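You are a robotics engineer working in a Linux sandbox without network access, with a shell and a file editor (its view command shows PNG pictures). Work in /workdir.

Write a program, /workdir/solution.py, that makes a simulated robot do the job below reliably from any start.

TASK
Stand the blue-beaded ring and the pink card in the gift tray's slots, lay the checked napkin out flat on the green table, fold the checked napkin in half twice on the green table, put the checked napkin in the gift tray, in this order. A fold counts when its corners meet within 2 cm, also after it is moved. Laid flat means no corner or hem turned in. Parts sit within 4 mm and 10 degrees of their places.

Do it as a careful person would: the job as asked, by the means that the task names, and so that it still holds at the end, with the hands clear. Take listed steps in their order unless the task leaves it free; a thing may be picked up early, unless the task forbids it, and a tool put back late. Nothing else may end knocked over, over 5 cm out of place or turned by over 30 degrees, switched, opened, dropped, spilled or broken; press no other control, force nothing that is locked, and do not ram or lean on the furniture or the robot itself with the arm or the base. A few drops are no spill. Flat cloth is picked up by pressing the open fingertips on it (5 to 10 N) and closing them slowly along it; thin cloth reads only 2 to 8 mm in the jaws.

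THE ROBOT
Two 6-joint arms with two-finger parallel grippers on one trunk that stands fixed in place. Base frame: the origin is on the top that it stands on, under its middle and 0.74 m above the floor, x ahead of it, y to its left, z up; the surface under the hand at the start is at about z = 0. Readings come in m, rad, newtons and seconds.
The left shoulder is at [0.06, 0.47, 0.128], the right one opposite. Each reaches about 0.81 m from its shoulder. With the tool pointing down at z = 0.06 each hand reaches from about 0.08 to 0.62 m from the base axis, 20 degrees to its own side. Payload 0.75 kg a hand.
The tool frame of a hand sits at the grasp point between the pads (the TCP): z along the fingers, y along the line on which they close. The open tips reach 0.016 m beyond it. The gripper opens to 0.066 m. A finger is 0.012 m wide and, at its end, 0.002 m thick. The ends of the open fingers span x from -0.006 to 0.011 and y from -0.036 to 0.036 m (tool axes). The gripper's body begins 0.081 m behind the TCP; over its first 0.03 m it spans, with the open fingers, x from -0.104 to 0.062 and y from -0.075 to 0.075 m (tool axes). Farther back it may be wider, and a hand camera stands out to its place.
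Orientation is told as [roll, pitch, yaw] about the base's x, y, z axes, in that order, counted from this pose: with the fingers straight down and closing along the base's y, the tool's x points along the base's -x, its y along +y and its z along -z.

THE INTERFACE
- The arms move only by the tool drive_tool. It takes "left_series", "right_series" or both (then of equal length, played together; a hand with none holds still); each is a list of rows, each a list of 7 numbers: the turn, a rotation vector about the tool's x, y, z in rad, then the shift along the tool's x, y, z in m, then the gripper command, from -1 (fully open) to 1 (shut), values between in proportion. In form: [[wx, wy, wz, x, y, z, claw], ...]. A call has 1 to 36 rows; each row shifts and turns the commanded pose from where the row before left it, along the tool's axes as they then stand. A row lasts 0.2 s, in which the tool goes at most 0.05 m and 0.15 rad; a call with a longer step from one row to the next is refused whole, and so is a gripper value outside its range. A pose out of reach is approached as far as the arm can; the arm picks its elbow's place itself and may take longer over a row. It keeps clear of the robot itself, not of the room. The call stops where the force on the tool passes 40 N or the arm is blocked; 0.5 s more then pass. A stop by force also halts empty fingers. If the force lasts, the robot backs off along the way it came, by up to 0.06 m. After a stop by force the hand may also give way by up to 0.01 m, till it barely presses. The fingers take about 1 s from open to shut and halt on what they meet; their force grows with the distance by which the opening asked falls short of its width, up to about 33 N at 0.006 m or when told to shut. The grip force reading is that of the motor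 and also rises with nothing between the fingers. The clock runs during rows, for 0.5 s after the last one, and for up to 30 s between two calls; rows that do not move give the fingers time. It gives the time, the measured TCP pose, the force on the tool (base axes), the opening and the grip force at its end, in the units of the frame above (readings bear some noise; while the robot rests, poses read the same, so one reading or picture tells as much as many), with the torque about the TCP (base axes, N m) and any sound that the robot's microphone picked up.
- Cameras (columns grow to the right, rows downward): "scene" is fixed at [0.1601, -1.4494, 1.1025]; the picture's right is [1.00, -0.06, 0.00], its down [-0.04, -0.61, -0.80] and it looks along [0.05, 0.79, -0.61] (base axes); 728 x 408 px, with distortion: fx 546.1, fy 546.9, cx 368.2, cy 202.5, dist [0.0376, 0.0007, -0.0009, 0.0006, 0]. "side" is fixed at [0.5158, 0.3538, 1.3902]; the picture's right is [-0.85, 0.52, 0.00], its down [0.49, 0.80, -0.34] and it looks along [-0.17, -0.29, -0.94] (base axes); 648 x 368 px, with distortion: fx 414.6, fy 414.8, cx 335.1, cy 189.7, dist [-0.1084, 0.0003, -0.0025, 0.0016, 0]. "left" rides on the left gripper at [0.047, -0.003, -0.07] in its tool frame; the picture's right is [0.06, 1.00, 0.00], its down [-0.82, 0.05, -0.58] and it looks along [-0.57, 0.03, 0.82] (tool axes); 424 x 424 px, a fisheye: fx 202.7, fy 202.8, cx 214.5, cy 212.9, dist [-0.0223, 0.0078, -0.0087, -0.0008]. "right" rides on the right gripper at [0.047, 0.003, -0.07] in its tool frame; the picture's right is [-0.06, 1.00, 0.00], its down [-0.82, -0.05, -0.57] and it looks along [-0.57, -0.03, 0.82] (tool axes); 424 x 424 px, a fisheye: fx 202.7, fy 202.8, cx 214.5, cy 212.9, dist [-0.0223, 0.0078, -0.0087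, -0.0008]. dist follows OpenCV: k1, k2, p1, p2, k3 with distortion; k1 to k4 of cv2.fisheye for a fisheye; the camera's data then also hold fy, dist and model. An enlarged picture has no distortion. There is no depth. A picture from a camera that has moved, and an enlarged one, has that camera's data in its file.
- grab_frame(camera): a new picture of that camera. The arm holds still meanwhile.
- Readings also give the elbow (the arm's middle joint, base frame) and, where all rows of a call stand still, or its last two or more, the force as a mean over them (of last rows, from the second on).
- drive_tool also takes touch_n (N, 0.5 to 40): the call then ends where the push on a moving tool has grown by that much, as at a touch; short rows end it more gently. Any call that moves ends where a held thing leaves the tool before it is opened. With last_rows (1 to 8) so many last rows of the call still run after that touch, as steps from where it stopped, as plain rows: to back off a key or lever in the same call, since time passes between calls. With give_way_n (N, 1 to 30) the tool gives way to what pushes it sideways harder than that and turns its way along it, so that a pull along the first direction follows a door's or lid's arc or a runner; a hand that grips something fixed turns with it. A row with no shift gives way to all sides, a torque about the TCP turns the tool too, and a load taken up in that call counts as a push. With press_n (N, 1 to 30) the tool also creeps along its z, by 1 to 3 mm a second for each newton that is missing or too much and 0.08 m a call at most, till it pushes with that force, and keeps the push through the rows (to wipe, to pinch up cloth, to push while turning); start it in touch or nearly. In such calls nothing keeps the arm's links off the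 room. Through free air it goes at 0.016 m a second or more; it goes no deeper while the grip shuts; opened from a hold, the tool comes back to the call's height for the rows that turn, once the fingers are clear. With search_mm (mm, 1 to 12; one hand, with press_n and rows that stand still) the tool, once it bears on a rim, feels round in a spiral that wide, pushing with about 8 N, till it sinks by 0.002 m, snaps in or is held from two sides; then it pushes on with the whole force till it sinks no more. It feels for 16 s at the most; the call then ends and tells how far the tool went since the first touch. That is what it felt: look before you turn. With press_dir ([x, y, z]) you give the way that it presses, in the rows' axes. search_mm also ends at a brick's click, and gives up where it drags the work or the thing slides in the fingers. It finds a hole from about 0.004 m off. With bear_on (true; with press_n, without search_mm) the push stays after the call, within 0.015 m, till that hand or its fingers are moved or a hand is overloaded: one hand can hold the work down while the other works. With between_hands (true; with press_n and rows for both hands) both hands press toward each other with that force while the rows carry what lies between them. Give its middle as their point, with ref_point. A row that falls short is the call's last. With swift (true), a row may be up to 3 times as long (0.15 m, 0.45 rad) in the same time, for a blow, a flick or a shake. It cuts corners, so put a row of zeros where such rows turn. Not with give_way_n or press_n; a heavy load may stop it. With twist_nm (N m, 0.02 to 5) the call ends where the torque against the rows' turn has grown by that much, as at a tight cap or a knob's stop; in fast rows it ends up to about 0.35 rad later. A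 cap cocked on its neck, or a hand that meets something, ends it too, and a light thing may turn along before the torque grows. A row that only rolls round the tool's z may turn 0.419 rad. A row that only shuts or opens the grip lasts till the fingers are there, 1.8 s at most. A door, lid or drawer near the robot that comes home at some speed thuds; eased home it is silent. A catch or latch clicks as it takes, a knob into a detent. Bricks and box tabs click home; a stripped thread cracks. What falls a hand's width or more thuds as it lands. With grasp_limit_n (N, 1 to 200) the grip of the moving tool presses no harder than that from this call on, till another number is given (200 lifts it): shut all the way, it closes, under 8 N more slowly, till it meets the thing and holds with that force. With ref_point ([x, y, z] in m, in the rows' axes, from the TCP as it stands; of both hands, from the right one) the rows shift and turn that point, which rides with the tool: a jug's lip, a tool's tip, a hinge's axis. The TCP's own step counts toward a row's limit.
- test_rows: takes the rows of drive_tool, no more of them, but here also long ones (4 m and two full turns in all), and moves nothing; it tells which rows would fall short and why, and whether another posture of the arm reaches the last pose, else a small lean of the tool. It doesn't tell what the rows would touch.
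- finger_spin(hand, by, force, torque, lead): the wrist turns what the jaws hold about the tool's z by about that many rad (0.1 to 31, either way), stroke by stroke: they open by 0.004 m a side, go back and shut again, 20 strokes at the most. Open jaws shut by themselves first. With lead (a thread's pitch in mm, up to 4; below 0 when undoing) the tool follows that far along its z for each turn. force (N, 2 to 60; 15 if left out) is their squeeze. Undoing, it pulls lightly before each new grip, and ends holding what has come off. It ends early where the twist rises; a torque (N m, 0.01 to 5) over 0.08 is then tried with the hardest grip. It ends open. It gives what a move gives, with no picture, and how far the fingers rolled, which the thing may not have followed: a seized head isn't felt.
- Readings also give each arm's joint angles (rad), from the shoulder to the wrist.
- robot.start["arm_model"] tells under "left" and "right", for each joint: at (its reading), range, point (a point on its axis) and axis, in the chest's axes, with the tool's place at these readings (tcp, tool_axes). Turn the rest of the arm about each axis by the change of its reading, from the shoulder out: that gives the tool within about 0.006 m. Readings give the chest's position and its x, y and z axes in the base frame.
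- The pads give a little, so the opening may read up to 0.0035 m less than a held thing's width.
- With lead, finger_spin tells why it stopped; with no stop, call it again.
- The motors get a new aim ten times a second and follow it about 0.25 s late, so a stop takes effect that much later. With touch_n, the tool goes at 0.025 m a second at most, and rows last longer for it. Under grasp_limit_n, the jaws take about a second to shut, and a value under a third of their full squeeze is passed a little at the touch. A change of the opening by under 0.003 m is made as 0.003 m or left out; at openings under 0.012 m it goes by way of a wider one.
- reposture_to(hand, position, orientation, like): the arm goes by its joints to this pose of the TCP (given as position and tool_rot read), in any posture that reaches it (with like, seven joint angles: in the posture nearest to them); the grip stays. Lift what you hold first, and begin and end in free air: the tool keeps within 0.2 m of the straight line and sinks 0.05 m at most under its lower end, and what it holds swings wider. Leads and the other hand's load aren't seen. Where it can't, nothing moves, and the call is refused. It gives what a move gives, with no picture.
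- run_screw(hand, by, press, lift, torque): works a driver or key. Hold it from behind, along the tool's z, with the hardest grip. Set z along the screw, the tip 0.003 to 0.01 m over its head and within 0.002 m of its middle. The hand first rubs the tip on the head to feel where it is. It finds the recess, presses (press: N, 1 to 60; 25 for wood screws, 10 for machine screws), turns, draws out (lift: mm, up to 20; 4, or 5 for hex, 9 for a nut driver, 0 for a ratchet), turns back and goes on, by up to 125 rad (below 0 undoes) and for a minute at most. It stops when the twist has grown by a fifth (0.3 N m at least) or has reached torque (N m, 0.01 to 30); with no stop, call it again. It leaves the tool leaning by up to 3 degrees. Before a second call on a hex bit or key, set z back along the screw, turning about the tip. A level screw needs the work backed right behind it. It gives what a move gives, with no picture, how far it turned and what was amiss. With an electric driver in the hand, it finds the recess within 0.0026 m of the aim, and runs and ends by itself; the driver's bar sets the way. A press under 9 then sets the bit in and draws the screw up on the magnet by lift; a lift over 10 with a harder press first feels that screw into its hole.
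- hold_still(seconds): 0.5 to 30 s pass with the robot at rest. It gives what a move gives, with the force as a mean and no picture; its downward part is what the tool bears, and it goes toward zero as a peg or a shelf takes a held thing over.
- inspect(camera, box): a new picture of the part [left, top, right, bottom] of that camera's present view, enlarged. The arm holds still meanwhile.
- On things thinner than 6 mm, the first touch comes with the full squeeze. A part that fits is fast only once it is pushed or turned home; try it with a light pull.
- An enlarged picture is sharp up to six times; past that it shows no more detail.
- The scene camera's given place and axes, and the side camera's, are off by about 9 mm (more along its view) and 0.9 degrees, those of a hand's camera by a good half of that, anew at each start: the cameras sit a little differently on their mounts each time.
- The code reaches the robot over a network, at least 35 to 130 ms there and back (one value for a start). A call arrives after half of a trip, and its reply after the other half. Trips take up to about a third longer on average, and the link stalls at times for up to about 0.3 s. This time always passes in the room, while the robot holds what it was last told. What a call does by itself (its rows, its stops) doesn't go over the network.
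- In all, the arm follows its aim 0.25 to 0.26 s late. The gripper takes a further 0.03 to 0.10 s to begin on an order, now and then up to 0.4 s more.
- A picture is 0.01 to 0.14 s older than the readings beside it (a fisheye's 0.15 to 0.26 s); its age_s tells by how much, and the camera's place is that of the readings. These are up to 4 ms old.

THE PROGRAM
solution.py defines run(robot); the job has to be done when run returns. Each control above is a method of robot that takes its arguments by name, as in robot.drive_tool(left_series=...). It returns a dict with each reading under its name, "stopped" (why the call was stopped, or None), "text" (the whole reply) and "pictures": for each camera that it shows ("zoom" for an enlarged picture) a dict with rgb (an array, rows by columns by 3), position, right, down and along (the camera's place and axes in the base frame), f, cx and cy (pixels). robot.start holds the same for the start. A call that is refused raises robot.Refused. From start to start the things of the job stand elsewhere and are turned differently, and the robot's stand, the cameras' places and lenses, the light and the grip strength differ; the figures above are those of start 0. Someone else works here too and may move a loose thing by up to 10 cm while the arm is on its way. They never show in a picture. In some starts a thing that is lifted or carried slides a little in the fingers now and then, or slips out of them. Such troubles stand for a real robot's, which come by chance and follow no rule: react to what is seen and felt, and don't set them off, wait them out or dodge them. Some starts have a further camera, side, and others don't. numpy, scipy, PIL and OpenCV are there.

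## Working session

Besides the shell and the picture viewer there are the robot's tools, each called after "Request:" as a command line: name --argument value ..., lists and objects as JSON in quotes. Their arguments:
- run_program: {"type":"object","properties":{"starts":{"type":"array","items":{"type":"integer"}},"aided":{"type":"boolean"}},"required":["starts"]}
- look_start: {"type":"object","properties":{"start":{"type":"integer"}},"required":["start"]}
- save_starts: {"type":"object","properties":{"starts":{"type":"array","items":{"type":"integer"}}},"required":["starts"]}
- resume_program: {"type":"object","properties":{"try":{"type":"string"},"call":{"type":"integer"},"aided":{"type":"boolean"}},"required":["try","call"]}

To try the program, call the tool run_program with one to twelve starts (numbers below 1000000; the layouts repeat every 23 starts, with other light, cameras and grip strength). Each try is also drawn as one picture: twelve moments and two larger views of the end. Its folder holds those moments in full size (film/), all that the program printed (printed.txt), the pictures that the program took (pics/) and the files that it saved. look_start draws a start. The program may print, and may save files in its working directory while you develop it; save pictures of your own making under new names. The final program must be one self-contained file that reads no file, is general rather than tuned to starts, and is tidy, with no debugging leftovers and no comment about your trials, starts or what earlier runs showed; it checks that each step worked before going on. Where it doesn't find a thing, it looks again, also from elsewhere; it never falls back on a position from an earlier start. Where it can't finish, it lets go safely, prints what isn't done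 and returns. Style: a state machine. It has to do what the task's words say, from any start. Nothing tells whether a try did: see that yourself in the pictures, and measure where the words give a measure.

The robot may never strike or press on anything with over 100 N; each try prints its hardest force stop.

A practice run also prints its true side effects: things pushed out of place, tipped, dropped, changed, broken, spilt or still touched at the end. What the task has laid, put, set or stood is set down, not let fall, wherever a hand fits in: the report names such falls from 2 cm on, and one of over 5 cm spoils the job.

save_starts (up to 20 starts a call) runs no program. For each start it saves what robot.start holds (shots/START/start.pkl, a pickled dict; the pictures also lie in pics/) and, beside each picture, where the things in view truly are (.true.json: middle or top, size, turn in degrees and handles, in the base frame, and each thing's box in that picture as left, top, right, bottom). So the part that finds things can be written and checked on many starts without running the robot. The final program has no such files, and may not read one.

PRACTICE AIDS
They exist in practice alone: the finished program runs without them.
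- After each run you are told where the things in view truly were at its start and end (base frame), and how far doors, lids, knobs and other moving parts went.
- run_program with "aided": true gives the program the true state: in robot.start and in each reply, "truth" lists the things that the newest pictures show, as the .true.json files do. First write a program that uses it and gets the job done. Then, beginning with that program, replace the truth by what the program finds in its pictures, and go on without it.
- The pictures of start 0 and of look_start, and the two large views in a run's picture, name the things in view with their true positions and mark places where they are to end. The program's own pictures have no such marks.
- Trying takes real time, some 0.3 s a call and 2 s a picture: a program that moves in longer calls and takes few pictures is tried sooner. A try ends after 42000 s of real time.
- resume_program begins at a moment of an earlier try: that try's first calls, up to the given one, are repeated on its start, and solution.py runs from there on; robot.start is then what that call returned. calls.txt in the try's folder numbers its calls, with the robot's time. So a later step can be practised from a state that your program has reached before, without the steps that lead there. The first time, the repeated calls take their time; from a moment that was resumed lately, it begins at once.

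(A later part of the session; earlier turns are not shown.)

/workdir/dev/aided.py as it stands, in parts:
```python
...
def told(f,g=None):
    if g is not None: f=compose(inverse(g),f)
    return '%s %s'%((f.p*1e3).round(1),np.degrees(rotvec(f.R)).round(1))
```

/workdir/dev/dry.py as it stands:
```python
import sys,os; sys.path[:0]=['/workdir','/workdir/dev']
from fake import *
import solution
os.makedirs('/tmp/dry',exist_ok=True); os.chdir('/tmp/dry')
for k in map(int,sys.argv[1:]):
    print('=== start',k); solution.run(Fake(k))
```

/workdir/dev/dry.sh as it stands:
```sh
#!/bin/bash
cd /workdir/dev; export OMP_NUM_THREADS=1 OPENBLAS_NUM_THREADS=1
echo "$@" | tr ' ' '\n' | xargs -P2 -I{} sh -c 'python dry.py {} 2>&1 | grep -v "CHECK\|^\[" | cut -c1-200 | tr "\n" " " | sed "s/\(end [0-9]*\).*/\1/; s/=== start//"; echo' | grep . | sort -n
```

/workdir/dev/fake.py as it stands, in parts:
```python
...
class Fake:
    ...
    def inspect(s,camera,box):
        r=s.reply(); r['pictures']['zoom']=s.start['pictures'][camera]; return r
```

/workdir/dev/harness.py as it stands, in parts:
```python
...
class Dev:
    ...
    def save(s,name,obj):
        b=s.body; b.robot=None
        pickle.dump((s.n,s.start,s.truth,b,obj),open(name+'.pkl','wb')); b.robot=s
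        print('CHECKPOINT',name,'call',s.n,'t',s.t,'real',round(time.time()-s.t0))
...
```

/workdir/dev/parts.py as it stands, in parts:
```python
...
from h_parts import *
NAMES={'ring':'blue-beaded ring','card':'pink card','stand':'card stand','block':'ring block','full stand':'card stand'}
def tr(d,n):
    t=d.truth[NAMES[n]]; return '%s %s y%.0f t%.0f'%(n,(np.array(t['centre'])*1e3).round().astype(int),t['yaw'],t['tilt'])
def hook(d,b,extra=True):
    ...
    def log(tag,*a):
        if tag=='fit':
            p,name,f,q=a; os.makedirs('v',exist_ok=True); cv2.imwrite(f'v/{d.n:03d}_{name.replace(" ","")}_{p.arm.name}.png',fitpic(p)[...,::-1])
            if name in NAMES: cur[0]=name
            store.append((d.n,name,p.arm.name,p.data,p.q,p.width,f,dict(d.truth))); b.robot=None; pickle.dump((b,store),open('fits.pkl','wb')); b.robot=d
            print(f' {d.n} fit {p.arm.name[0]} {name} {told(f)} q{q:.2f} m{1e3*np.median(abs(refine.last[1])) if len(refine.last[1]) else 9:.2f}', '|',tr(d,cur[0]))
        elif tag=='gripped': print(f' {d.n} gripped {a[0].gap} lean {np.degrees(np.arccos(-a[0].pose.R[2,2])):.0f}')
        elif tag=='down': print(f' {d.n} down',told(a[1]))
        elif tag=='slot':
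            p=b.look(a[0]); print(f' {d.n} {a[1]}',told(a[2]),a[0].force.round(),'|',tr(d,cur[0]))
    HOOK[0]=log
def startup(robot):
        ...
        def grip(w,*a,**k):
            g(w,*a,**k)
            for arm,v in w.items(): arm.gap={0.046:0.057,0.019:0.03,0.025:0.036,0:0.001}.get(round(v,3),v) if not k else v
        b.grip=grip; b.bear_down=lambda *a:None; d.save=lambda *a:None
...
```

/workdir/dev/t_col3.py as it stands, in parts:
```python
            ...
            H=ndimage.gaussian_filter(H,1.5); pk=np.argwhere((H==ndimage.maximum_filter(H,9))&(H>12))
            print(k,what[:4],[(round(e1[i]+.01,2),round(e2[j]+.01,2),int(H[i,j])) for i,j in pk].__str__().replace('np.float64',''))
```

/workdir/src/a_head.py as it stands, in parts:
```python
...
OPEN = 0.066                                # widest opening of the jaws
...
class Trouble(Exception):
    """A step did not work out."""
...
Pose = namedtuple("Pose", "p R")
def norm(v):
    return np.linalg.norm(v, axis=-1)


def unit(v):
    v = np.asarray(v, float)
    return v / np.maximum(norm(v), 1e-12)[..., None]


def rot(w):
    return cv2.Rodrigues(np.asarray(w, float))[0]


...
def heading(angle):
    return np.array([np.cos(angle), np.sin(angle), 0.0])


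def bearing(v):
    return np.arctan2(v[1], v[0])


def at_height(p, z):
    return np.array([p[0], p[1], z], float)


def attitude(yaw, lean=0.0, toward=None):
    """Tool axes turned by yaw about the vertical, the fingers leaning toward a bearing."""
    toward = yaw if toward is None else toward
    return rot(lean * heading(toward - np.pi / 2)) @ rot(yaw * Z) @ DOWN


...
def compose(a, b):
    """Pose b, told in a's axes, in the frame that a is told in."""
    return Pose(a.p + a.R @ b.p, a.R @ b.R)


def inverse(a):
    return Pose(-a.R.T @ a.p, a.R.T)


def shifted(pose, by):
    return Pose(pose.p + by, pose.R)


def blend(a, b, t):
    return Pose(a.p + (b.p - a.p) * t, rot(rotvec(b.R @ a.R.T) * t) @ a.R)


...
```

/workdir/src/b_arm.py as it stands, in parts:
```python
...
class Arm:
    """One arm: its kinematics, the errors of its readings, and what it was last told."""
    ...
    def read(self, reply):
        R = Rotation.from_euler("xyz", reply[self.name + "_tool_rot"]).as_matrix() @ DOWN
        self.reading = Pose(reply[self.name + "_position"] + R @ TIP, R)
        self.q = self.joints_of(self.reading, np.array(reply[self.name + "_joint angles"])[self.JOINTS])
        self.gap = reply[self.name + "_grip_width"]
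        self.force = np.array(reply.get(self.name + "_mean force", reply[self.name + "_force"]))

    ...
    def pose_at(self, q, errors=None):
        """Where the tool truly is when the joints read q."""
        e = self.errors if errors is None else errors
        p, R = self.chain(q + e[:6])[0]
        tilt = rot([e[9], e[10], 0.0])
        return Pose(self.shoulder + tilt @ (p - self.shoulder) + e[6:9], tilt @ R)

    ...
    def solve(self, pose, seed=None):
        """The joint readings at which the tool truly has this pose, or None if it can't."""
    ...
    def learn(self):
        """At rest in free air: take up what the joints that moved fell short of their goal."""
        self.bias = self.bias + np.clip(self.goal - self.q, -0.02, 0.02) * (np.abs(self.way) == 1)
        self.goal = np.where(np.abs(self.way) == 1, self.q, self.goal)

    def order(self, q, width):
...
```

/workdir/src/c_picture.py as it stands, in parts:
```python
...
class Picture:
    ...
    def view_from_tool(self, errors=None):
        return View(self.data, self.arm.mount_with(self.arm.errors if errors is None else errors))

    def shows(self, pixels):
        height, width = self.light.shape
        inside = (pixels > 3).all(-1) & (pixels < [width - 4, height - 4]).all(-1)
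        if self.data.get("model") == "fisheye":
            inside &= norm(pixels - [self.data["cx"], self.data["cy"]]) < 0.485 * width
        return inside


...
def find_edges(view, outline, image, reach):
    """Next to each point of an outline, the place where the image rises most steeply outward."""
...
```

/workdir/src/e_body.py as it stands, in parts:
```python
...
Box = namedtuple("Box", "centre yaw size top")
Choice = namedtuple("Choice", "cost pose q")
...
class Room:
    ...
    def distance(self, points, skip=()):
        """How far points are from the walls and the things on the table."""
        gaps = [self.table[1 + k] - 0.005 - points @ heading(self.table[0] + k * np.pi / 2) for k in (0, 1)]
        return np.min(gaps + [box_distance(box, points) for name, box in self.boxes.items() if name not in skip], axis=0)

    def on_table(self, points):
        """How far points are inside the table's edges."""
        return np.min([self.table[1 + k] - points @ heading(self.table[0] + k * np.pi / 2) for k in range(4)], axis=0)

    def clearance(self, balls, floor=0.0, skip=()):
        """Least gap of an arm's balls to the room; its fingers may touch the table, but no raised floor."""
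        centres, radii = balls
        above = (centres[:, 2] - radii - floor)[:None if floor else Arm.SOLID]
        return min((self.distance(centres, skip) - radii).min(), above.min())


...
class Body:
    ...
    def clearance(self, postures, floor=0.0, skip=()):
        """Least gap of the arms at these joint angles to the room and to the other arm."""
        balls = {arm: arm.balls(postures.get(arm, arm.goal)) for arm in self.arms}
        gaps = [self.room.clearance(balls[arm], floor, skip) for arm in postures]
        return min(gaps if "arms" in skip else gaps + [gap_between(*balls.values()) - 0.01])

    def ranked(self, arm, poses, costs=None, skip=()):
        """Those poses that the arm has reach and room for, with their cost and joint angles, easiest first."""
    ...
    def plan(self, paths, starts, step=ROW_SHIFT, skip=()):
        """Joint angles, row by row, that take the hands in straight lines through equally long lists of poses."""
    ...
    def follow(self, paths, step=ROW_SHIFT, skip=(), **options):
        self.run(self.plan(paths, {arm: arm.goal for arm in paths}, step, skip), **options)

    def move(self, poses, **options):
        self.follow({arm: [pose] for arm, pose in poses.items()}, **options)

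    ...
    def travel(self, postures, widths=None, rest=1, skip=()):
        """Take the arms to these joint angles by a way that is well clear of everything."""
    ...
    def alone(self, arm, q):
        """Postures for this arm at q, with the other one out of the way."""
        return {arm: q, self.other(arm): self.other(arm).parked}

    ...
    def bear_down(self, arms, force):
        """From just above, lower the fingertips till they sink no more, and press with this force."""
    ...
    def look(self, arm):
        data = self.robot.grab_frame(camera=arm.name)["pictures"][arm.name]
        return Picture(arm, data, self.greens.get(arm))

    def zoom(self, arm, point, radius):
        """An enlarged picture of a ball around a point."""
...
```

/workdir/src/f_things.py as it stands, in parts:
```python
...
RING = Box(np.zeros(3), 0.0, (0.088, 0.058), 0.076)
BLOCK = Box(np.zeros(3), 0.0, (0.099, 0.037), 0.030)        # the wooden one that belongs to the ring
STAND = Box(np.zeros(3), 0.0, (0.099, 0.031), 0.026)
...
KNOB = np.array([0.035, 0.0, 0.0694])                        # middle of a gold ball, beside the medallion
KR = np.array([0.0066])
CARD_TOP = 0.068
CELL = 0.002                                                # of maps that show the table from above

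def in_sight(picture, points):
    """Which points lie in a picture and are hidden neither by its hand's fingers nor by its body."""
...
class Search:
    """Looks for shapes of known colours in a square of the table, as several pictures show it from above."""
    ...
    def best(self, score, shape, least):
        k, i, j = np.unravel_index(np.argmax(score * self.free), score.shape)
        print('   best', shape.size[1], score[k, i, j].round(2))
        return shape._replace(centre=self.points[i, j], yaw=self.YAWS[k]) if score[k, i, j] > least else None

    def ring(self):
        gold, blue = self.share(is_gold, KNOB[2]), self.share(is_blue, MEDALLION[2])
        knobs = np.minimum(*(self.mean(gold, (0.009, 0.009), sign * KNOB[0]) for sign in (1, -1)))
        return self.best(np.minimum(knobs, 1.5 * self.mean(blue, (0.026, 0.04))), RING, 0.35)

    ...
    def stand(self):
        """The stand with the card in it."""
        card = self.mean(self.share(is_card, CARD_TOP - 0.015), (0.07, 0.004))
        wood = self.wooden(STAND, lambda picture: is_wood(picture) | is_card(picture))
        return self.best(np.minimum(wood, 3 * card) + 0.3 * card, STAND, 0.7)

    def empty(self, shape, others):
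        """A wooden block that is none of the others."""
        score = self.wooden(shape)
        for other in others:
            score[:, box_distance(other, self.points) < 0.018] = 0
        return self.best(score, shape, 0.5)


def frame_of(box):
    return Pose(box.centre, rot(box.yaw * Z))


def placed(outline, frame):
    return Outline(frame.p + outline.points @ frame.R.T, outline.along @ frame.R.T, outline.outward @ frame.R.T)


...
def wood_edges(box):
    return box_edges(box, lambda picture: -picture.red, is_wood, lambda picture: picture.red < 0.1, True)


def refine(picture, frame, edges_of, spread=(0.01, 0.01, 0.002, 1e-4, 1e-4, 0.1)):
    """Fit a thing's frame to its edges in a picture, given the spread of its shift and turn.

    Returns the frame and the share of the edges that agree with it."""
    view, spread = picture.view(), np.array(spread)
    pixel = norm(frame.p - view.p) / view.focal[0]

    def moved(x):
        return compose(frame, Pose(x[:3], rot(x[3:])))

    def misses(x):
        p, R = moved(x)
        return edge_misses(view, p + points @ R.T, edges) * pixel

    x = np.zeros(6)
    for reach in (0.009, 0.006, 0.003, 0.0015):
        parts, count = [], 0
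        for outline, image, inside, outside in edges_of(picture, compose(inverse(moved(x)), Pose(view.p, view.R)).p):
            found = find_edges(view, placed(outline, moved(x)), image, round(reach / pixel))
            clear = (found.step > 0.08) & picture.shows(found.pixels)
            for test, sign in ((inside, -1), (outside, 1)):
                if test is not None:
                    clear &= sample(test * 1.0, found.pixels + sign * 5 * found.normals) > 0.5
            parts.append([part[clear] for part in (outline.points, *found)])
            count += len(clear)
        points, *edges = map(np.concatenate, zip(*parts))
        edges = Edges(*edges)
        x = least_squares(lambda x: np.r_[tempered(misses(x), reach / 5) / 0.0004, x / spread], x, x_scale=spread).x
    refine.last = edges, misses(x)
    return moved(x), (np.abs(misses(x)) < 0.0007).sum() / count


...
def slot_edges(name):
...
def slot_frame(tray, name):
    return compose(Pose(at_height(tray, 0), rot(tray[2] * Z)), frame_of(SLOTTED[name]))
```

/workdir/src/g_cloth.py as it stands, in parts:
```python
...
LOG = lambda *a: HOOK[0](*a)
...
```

```bash
cd /workdir; python - <<'E'
import re
p='src/b_arm.py'; s=open(p).read()
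s=s.replace('''        """At rest in free air: take up what the joints that moved fell short of their goal."""
        self.bias = self.bias + np.clip(self.goal - self.q, -0.02, 0.02) * (np.abs(self.way) == 1)
        self.goal = np.where(np.abs(self.way) == 1, self.q, self.goal)
''','''        """At rest in free air: take up a part of what the joints that moved fell short of their goal."""
        short = 0.6 * np.clip(self.goal - self.q, -0.02, 0.02) * (np.abs(self.way) == 1)
        self.bias, self.goal = self.bias + short, self.goal - short
''')
open(p,'w').write(s)
p='src/f_things.py'; s=open(p).read()
s=s.replace('''KR = np.array([0.0066])\n''','''KNOB_RADIUS = 0.0066\n''').replace('KR[0]','KNOB_RADIUS')
s=s.replace('''def refine(picture, frame, edges_of, spread=(0.01, 0.01, 0.002, 1e-4, 1e-4, 0.1)):
    """Fit a thing's frame to its edges in a picture, given the spread of its shift and turn.

    Returns the frame and the share of the edges that agree with it."""
''','''def unhidden(picture, points, balls):
    """Which points a picture shows past the hand and past some balls, told in the hand's frame."""
    hand, camera = picture.arm.pose_at(picture.q), picture.view_from_tool().p
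    rays = unit((points - hand.p) @ hand.R - camera)
    return in_sight(picture, points) & (norm(np.cross(rays[:, None], balls[:, :3] - camera)) > balls[:, 3]).all(1)


def refine(picture, frame, edges_of, spread=STANDING, balls=Arm.load):
    """Fit a thing's frame to its edges in a picture, given the spread of its shift and turn.

    Returns the frame and the share of the edges in sight that agree with it."""
''')
s=s.replace('''            found = find_edges(view, placed(outline, moved(x)), image, round(reach / pixel))
            clear = (found.step > 0.08) & picture.shows(found.pixels)
''','''            found = find_edges(view, placed(outline, moved(x)), image, round(reach / pixel))
            clear = unhidden(picture, placed(outline, moved(x)).points, balls)
            count += clear.sum()
            clear &= (found.step > 0.08) & picture.shows(found.pixels)
''').replace('''            count += len(clear)
''','').replace('.sum() / count','.sum() / max(count, 15)')
s=s.replace('''CELL = 0.002 ''','''STANDING = (0.01, 0.01, 0.002, 1e-4, 1e-4, 0.1)             # spread of shift and turn: of a thing on the table,
LOOSE = (0.005, 0.005, 0.005, 0.05, 0.08, 0.1)              # and of one that may be tilted
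CELL = 0.002 ''')
s=s.replace("        print('   best', shape.size[1], score[k, i, j].round(2))\n","")
open(p,'w').write(s)
E
cat > src/h_parts.py <<'E'
from g_cloth import *

# ---------------------------------------------------------------------------- handling the rigid things

# A thing's box in the room, shape and edges, and its height with all on it. For a grasp: the fingertips'
# height, the opening beforehand and the width that is held.
Item = namedtuple("Item", "box shape edges top height opening width")
ITEMS = {"ring": Item("ring", RING, ring_edges, RING.top, 0.051, OPEN, 0.058),
         "card": Item("stand", STAND, wood_edges(STAND), CARD_TOP, 0.042, 0.02, 0.001),
         "full stand": Item("stand", STAND, wood_edges(STAND), CARD_TOP, 0.009, 0.046, 0.031),
         "stand": Item("stand", STAND, wood_edges(STAND), STAND.top, 0.009, 0.046, 0.031),
         "block": Item("block", BLOCK, wood_edges(BLOCK), BLOCK.top, 0.01, 0.052, 0.037)}
FOOT = 0.078                    # length of the ring's and the card's lower edge
SLOT_LIP, SLOT_FLOOR = 0.025, 0.013
CARD_FOOT = 0.008               # height of the card's lower edge in its stand


def look_at(body, arm, target, toward, distance=0.17):
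    """A picture of the table round a point, with the fingers leaning about toward a bearing."""
    poses, costs = [], []
    for lean, way, turn in itertools.product((0.1, 0.4, 0.7), np.arange(0, 6, np.pi / 4), (0, 1.2, -1.2)):
        R = attitude(bearing(target - arm.shoulder) + turn, lean, way)
        poses.append(Pose(at_height(target, 0.04) - R @ [arm.mount.p[0], 0, distance], R))
        costs.append(3 * norm(lean * heading(way) - 0.35 * heading(toward)))
    for choice in body.ranked(arm, poses, costs)[:4]:
        try:
            body.travel(body.alone(arm, choice.q), widths={arm: OPEN})
            return [body.look(arm)]
        except Stopped:
            raise
        except Trouble:
            continue
    return []


def spot(room, name, pictures, centre, side):
    search = Search(pictures, room, centre, side)
    if name == "ring":
        return search.ring()
    if name in ("card", "full stand"):
        return search.stand()
    item = ITEMS[name]
    return search.empty(item.shape, [box for key, box in room.boxes.items() if key in {"stand", "block"} - {item.box}])


def note_place(room, name, frame):
    item = ITEMS[name]
    room.boxes[item.box] = Box(at_height(frame.p, 0), bearing(frame.R[:, 0]), item.shape.size, item.top)


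def find(body, name, pictures, near):
    """Find a thing in these pictures, or else by looking round a point in widening circles."""
    places = [near + radius * heading(angle) for radius, angles in ((0, (0, 0)), (0.12, (0, 2, 4)), (0.3, range(6)))
              for angle in angles]
    places = [p for p in places if body.room.on_table(p) > 0.03]
    pictures = list(pictures)
    for k, place in enumerate(places):
        box = spot(body.room, name, pictures, near, 0.4 if k < 4 else 0.8) if len(pictures) > 1 else None
        if box:
            return note_place(body.room, name, frame_of(box))
        arm = min(body.arms, key=lambda arm: norm(place - arm.shoulder))
        pictures += look_at(body, arm, place, bearing(place - arm.shoulder) + 1.5 * (-1) ** k)
    raise Trouble(f"the {name} is nowhere to be seen")


def measure(body, arm, name, frame, spread=STANDING):
    """A thing's frame as a close look shows it, or None if it isn't about there."""
    item = ITEMS[name]
    picture = body.zoom(arm, frame.p + frame.R[:, 2] * (item.shape.top - 0.01), 0.065)
    seen, agreeing = refine(picture, frame, item.edges, spread)
    LOG('fit', picture, name, seen, agreeing, frame)
    return seen if agreeing > 0.45 else None


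def load_of(name, held):
    """Balls round a thing in the hand."""
    item = ITEMS[name]
    length, radius, foot = {"ring": (0.092, 0.011, 0), "card": (FOOT + 0.004, 0.008, 0)}.get(name, (0.108, 0.018, -0.004))
    balls = [[x, 0, z, radius] for x in np.linspace(radius - length / 2, length / 2 - radius, 5)
             for z in np.linspace(foot + radius, max(item.top - radius, foot + radius), 4)]
    balls = np.array(balls + [[0, 0, 0.062, 0.03]] * (name == "ring"))
    return np.c_[held.p + balls[:, :3] @ held.R.T, balls[:, 3]]


def grasp_choices(body, arm, name, frame, goals):
    """Poses to grasp a thing at, from which the hand can rise clear of it and bring it to one of its goals."""
    item, width = ITEMS[name], arm.width
    skip, rise, choices = [item.box, "napkin"], item.top + 0.03 - item.height, []
    arm.width = item.opening
    for turn, lean in itertools.product((0, np.pi), np.arange(-0.6, 0.61, 0.075)):
        grasp = Pose(item.height * Z, attitude(turn, lean))
        here = [body.ranked(arm, [shifted(compose(frame, grasp), up * Z)], skip=skip) for up in (0, rise)]
        there = all(here) and body.ranked(arm, [compose(goal, grasp) for goal in goals], skip=skip)
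        if there:
            cost = here[1][0].cost + there[0].cost + 4 * lean ** 2 + 0.5 * lean
            choices.append(Choice(cost, grasp, here[1][0].q))
    arm.width = width
    return sorted(choices, key=lambda choice: choice.cost)


def take(body, arm, name, goals):
    """Grasp a thing where it stands; returns its frame in the hand."""
    item, room = ITEMS[name], body.room
    skip = [item.box, "napkin"]
    for _ in range(4):
        frame = frame_of(room.boxes[item.box])
        choices = grasp_choices(body, arm, name, frame, goals)
        if not choices:
            raise Trouble(f"the {name} is out of the {arm.name} hand's reach")
        _, grasp, above = choices[0]
        body.travel(body.alone(arm, above), widths={arm: item.opening})
        hover, seen = arm.aim, measure(body, arm, name, frame)
        if seen:
            note_place(room, name, seen)
            pose = compose(seen, grasp)
            body.follow({arm: [Pose(at_height(pose.p, z), pose.R) for z in (item.top + 0.018, item.top + 0.002)]},
                        step=0.006, rest=1, skip=skip)
            seen = measure(body, arm, name, seen)
        if seen:
            body.move({arm: compose(seen, grasp)}, step=0.008, rest=1, skip=skip)
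            LOG('at', arm, compose(inverse(compose(seen, grasp)), arm.pose))
            body.grip({arm: max(item.width - 0.012, 0.0)})
            LOG('gripped', arm)
            if -0.004 < arm.gap - item.width < 0.002:
                seen = measure(body, arm, name, seen, LOOSE if name == "ring" else STANDING)
                if seen:
                    note_place(room, name, seen)
                    return in_jaws(arm, name, seen)
            body.grip({arm: item.opening})
        body.move({arm: hover}, step=0.015, skip=skip)
        find(body, name, [], frame.p)
    raise Trouble(f"the {name} could not be grasped")


def in_jaws(arm, name, frame):
    """A grasped thing's frame in the hand. The card's has its origin at its lower edge, flat between the pads."""
    held = compose(inverse(arm.pose), frame)
    if name != "card":
        return held
    up = unit(held.R[:, 2] * [1, 0, 1])
    across = np.sign(held.R[1, 1]) * Y
    return Pose(held.p * [1, 0, 1] + CARD_FOOT * up, np.array([np.cross(across, up), across, up]).T)


def plan_carry(body, arm, ends, skip):
    """Joint angles that carry the load to one of these poses, as low as the way allows."""
    start = arm.aim
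    for rise, aside, end in itertools.product((0.016, 0.04, 0.065, 0.1), (0, 0.06, -0.06, 0.13, -0.13), ends):
        z = max(start.p[2] + rise, end.p[2])
        first, last = Pose(at_height(start.p, z), start.R), Pose(at_height(end.p, z), end.R)
        middle = shifted(blend(first, last, 0.5), aside * np.cross(Z, unit(last.p - first.p)))
        try:
            up = body.plan({arm: [first]}, {arm: arm.goal}, 0.008, skip)[arm]
            over = body.plan({arm: [middle, last]}, {arm: up[-1]}, 0.025)[arm]
            if min(body.clearance({arm: q}) for q in up[-1:] + over) > 0.004:
                return up + over + body.plan({arm: [end]}, {arm: over[-1]}, 0.008, skip)[arm]
        except Trouble:
            continue
    raise Trouble("no free way to carry it")


def carry(body, arm, name, held, frames):
    """Carry a grasped thing till it has one of these frames; returns its frame in the hand as it then is."""
    room = body.room
    lifted = room.boxes.pop(ITEMS[name].box)
    if name == "card":
        note_place(room, "stand", frame_of(lifted))
    arm.load = load_of(name, held)
    ends = body.ranked(arm, [compose(frame, inverse(held)) for frame in frames], skip=["napkin"])
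    body.run({arm: plan_carry(body, arm, [end.pose for end in ends[:6]], ["napkin"] + ["stand"] * (name == "card"))}, rest=1)
    if name == "card":
        return held
    seen = measure(body, arm, name, compose(arm.pose, held), LOOSE)
    if not seen:
        raise Trouble(f"the {name} is not in the hand as it was grasped")
    return in_jaws(arm, name, seen)


def let_go(body, arm, name, skip):
    item = ITEMS[name]
    body.grip({arm: item.opening}, pace=0.004)
    arm.load, arm.push = Arm.load, np.zeros(3)
    body.move({arm: shifted(arm.aim, (item.top + 0.025 - item.height) * Z)}, step=0.012, skip=skip)


def put_down(body, arm, name, held):
    frame = compose(arm.aim, held)
    level = Pose(at_height(frame.p, 0.002), rot(bearing(frame.R[:, 0]) * Z))
    body.follow({arm: [compose(shifted(level, up * Z), inverse(held)) for up in (0.006, 0)]},
                step=0.004, free=False, skip=["napkin"])
    body.bear_down([arm], 3)
    frame = compose(arm.pose, held)
    LOG('down', arm, frame)
    let_go(body, arm, name, ["napkin"])
    note_place(body.room, name, frame)


def hand_over_places(room, name):
    """Frames on free table between the hands."""
    places = [np.array([x, y, 0.0]) for x in (0.26, 0.21, 0.31, 0.36) for y in (-0.01, -0.06)]
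    place = max(places, key=lambda p: min(room.distance(p, [ITEMS[name].box]), 0.12) - 0.1 * norm(p - places[0]))
    return [Pose(place + 0.012 * Z, rot(yaw * Z)) for yaw in np.arange(0, 6.2, np.pi / 4)]


def both_ways(frame, lift):
    return [compose(frame, Pose(lift * Z, rot(turn * Z))) for turn in (0, np.pi)]


def bring(body, arm, name, frames):
    held = take(body, arm, name, frames)
    put_down(body, arm, name, carry(body, arm, name, held, frames))


def insert(body, arm, held, slot):
    """Dip one end of the part into the slot, slide it to the slot's end, right it and lower it.

    Returns how far above the slot's floor it came to rest."""
    def pose(z, along, tilt):
        corner = Pose(np.array([FOOT / 2 + along, 0, z]), rot(tilt * Y))
        return compose(compose(compose(slot, corner), Pose(-FOOT / 2 * X, np.eye(3))), inverse(held))

    def state(tag):
        LOG('slot', arm, tag, compose(inverse(slot), compose(compose(arm.pose, held), Pose(FOOT / 2 * X, np.eye(3)))))

    skip, tilt, dip = ["tray"], 0.12, SLOT_LIP - 0.005
    body.follow({arm: [pose(0.042, -0.004, tilt), pose(0.033, -0.004, tilt)]}, step=0.005, rest=1, skip=skip)
    state('hover')
    body.move({arm: pose(dip, -0.004, tilt)}, step=0.003, rest=1, free=False, skip=skip)
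    state('dip')
    body.move({arm: pose(dip, 0.0025, tilt)}, step=0.0015, free=False, skip=skip)
    state('slid')
    body.follow({arm: [pose(dip, 0.0025, t) for t in np.linspace(tilt, 0, 7)[1:]]}, free=False, skip=skip)
    state('right')
    body.move({arm: pose(SLOT_FLOOR + 0.001, 0.0, 0.0)}, step=0.002, free=False, skip=skip)
    state('low')
    body.bear_down([arm], 2)
    state('home')
    return compose(arm.pose, held).p[2] - SLOT_FLOOR


def slot_in(body, arm, name, tray):
    slot = slot_frame(tray, name)
    held = take(body, arm, name, both_ways(slot, SLOT_FLOOR))
    short = -0.03 * np.sign(held.R[0, 0]) * X
    held = carry(body, arm, name, held, [compose(frame, Pose(short, np.eye(3))) for frame in both_ways(slot, 0.046)])
    picture = body.zoom(arm, slot.p + 0.03 * Z - compose(arm.pose, held).R @ short, 0.05)
    seen, agreeing = refine(picture, slot, slot_edges(name), (0.005, 0.005, 0.001, 1e-4, 1e-4, 0.02), arm.load)
    LOG('fit', picture, 'slot', seen, agreeing, slot)
    if agreeing > 0.5:
        slot = Pose(at_height(seen.p, 0), seen.R)
    slot = max(both_ways(slot, 0.0), key=lambda frame: frame.R[:, 0] @ compose(arm.pose, held).R[:, 0])
    insert(body, arm, held, slot)
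    let_go(body, arm, name, ["tray"])
    body.room.boxes[name + " in tray"] = Box(slot.p, bearing(slot.R[:, 0]), ITEMS[name].shape.size, ITEMS[name].top + 0.013)
    return slot
E
python - <<'E'
p='/workdir/dev/parts.py'; s=open(p).read()
s=s.replace("p,name,f,q=a;","p,name,f,q,f0=a;").replace("{name} {told(f)} q","{name} {told(f,f0)} q")
s=s.replace("        elif tag=='down'","        elif tag=='at': print(f' {d.n} at',told(a[1]))\n        elif tag=='down'")
s=s.replace("            p=b.look(a[0]); print(f' {d.n} {a[1]}'","            p=d.inspect(camera='right',box=[150,150,270,270]); print(f' {d.n} {a[1]}'")
s=s.replace("{0.046:0.057,0.019:0.03,0.025:0.036,0:0.001}","{0.046:0.057,0.019:0.03,0.025:0.036,0:0.0003}")
open(p,'w').write(s)
E
cat > solution.py <<'E'
import sys; sys.path.insert(0,'/workdir/dev')
from parts import *
@guarded
def run(robot):
    d,b,pics,tray=startup(robot); L,R=b.arms; room=b.room
    d.save('boot',tray)
    bring(b,L,'ring',hand_over_places(room,'ring'))
    d.save('ring',tray)
    slot=slot_in(b,R,'ring',tray)
    measure(b,R,'ring',shifted(slot,SLOT_FLOOR*Z),LOOSE)
    home=frame_of(room.boxes['stand'])
    bring(b,L,'full stand',hand_over_places(room,'stand'))
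    d.save('card',tray)
    slot=slot_in(b,R,'card',tray)
    for k,dx in enumerate((0.07,-0.05)):
        c=b.ranked(R,[Pose(slot.p+[-dx,0,0.11],attitude(y,l)) for y in (0.0,) for l in (0,0.2,0.4)])
        if c and not type(robot).__name__=='Fake':
            b.travel({R:c[0].q},widths={R:OPEN}); p=b.zoom(R,slot.p+0.05*Z,0.07); LOG('fit',p,'view',slot,0,slot)
    bring(b,L,'stand',both_ways(home,0.012))
    b.travel({a:a.parked for a in b.arms})
    d.save('parts',tray)
    print('end',int(d.t),*[tr(d,n) for n in NAMES])
E
dev/dry.sh $(seq 0 22)
```

```text
 0 end 144
 1 end 138
 2 end 143
 3 end 139
 4 end 140
 5 end 134
 6 end 139
 7 end 137
 8 end 147
 9 end 141
 10 end 142
 11 end 140
 12 end 136
 13 end 137
 14 end 143
 15 end 137
 16 end 143
 17 end 137
 18 FAIL Trouble("the ring is out of the left hand's reach") take:109<bring:210<run:7 
 19 end 135
 20 end 139
 21 end 143
 22 end 137
```

```bash
cd /workdir/dev; cat > /tmp/t.py <<'E'
import sys,os; sys.path[:0]=['/workdir','/workdir/dev']
from fake import *
from parts import *
os.chdir('/tmp/dry')
d,b,pics,tray=startup(Fake(18)); L=b.left; room=b.room
for k,v in room.boxes.items(): print(k,v.centre,round(v.yaw,2),v.size)
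frame=frame_of(room.boxes['ring']); item=ITEMS['ring']
for turn in (0,np.pi):
  for lean in np.arange(-0.9,0.91,0.15):
    g=compose(frame,Pose(item.height*Z,attitude(turn,lean))); o=[]
    for up in(0,0.055):
        q=L.solve(shifted(g,up*Z))
        if q is None: o.append(None); continue
        c,r=L.balls(q); dd=room.distance(c,['ring','napkin'])-r; o.append((dd.min().round(3),dd.argmin()))
    print(round(turn,1),round(lean,2),o)
E
python /tmp/t.py 2>&1 | sed 's/np.float64//g; s/np.int64//g'
```

```text
[0.    0.745 0.575 0.08  0.665] [ 0.33 -0.38  0.  ] 0
mast [-0.02 -0.   -0.  ] 0.0 (0.09, 0.045)
mast's foot [0. 0. 0.] 0.0 (0.1, 0.1)
tray [ 0.33 -0.38  0.  ] 0.0 [0.3  0.25]
ring [0.115 0.335 0.   ] -3.04 (0.088, 0.058)
stand [0.236 0.384 0.   ] -1.38 (0.099, 0.031)
block [0.21  0.225 0.   ] -1.57 (0.099, 0.037)
napkin [0.383  0.2114 0.    ] 0.28 (0.22172623872756958, 0.17596019804477692)
0 -0.9 [((0.029), (3)), ((-0.022), (3))]
0 -0.75 [((-0.012), (3)), ((-0.057), (3))]
0 -0.6 [((-0.052), (3)), ((-0.091), (3))]
0 -0.45 [((-0.088), (3)), ((-0.122), (3))]
0 -0.3 [((-0.114), (3)), ((-0.142), (3))]
0 -0.15 [((-0.121), (3)), ((-0.146), (3))]
0 0.0 [((-0.108), (3)), ((-0.131), (3))]
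0 0.15 [((-0.08), (3)), ((-0.102), (3))]
0 0.3 [((-0.046), (3)), ((-0.069), (3))]
0 0.45 [((-0.014), (3)), ((-0.037), (3))]
0 0.6 [((0.015), (3)), ((-0.009), (3))]
0 0.75 [((0.001), (10)), ((0.015), (3))]
0 0.9 [((-0.01), (10)), ((0.035), (3))]
3.1 -0.9 [((-0.022), (11)), ((0.015), (11))]
3.1 -0.75 [((-0.018), (11)), ((0.02), (3))]
3.1 -0.6 [((0.003), (11)), ((-0.003), (3))]
3.1 -0.45 [((-0.007), (3)), ((-0.03), (3))]
3.1 -0.3 [((-0.039), (3)), ((-0.062), (3))]
3.1 -0.15 [((-0.072), (3)), ((-0.095), (3))]
3.1 0.0 [((-0.103), (3)), ((-0.125), (3))]
3.1 0.15 [((-0.12), (3)), ((-0.144), (3))]
3.1 0.3 [((-0.117), (3)), ((-0.144), (3))]
3.1 0.45 [((-0.095), (3)), ((-0.127), (3))]
3.1 0.6 [((-0.06), (3)), ((-0.099), (3))]
3.1 0.75 [((-0.02), (3)), ((-0.065), (3))]
3.1 0.9 [((0.02), (3)), ((-0.03), (3))]
```

```bash
cd /workdir; python - <<'E'
p='src/h_parts.py'; s=open(p).read()
s=s.replace('''    for turn, lean in itertools.product((0, np.pi), np.arange(-0.6, 0.61, 0.075)):
        grasp = Pose(item.height * Z, attitude(turn, lean))
''','''    for lean, askew, turn in itertools.product(sorted(np.arange(-12, 13) * 0.075, key=abs),
                                               (0, 0.25, -0.25) if name == "ring" else [0], (0, np.pi)):
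        awkward = 4 * lean ** 2 + 0.5 * lean + 4 * abs(askew)
        if any(choice.cost < awkward for choice in choices):
            continue
        grasp = Pose(item.height * Z, attitude(turn + askew, lean))
''').replace('''            cost = here[1][0].cost + there[0].cost + 4 * lean ** 2 + 0.5 * lean
            choices.append(Choice(cost, grasp, here[1][0].q))
''','''            choices.append(Choice(awkward + here[1][0].cost + there[0].cost, grasp, here[1][0].q))
''').replace("item.top + 0.03 - item.height, []","item.top + 0.025 - item.height, []")
s=s.replace("(item.top + 0.018, item.top + 0.002)","(item.top + 0.015, item.top + 0.002)")
open(p,'w').write(s)
E
dev/dry.sh 18 5 20
```

```text
 5 end 133
 18 end 149
 20 end 139
```

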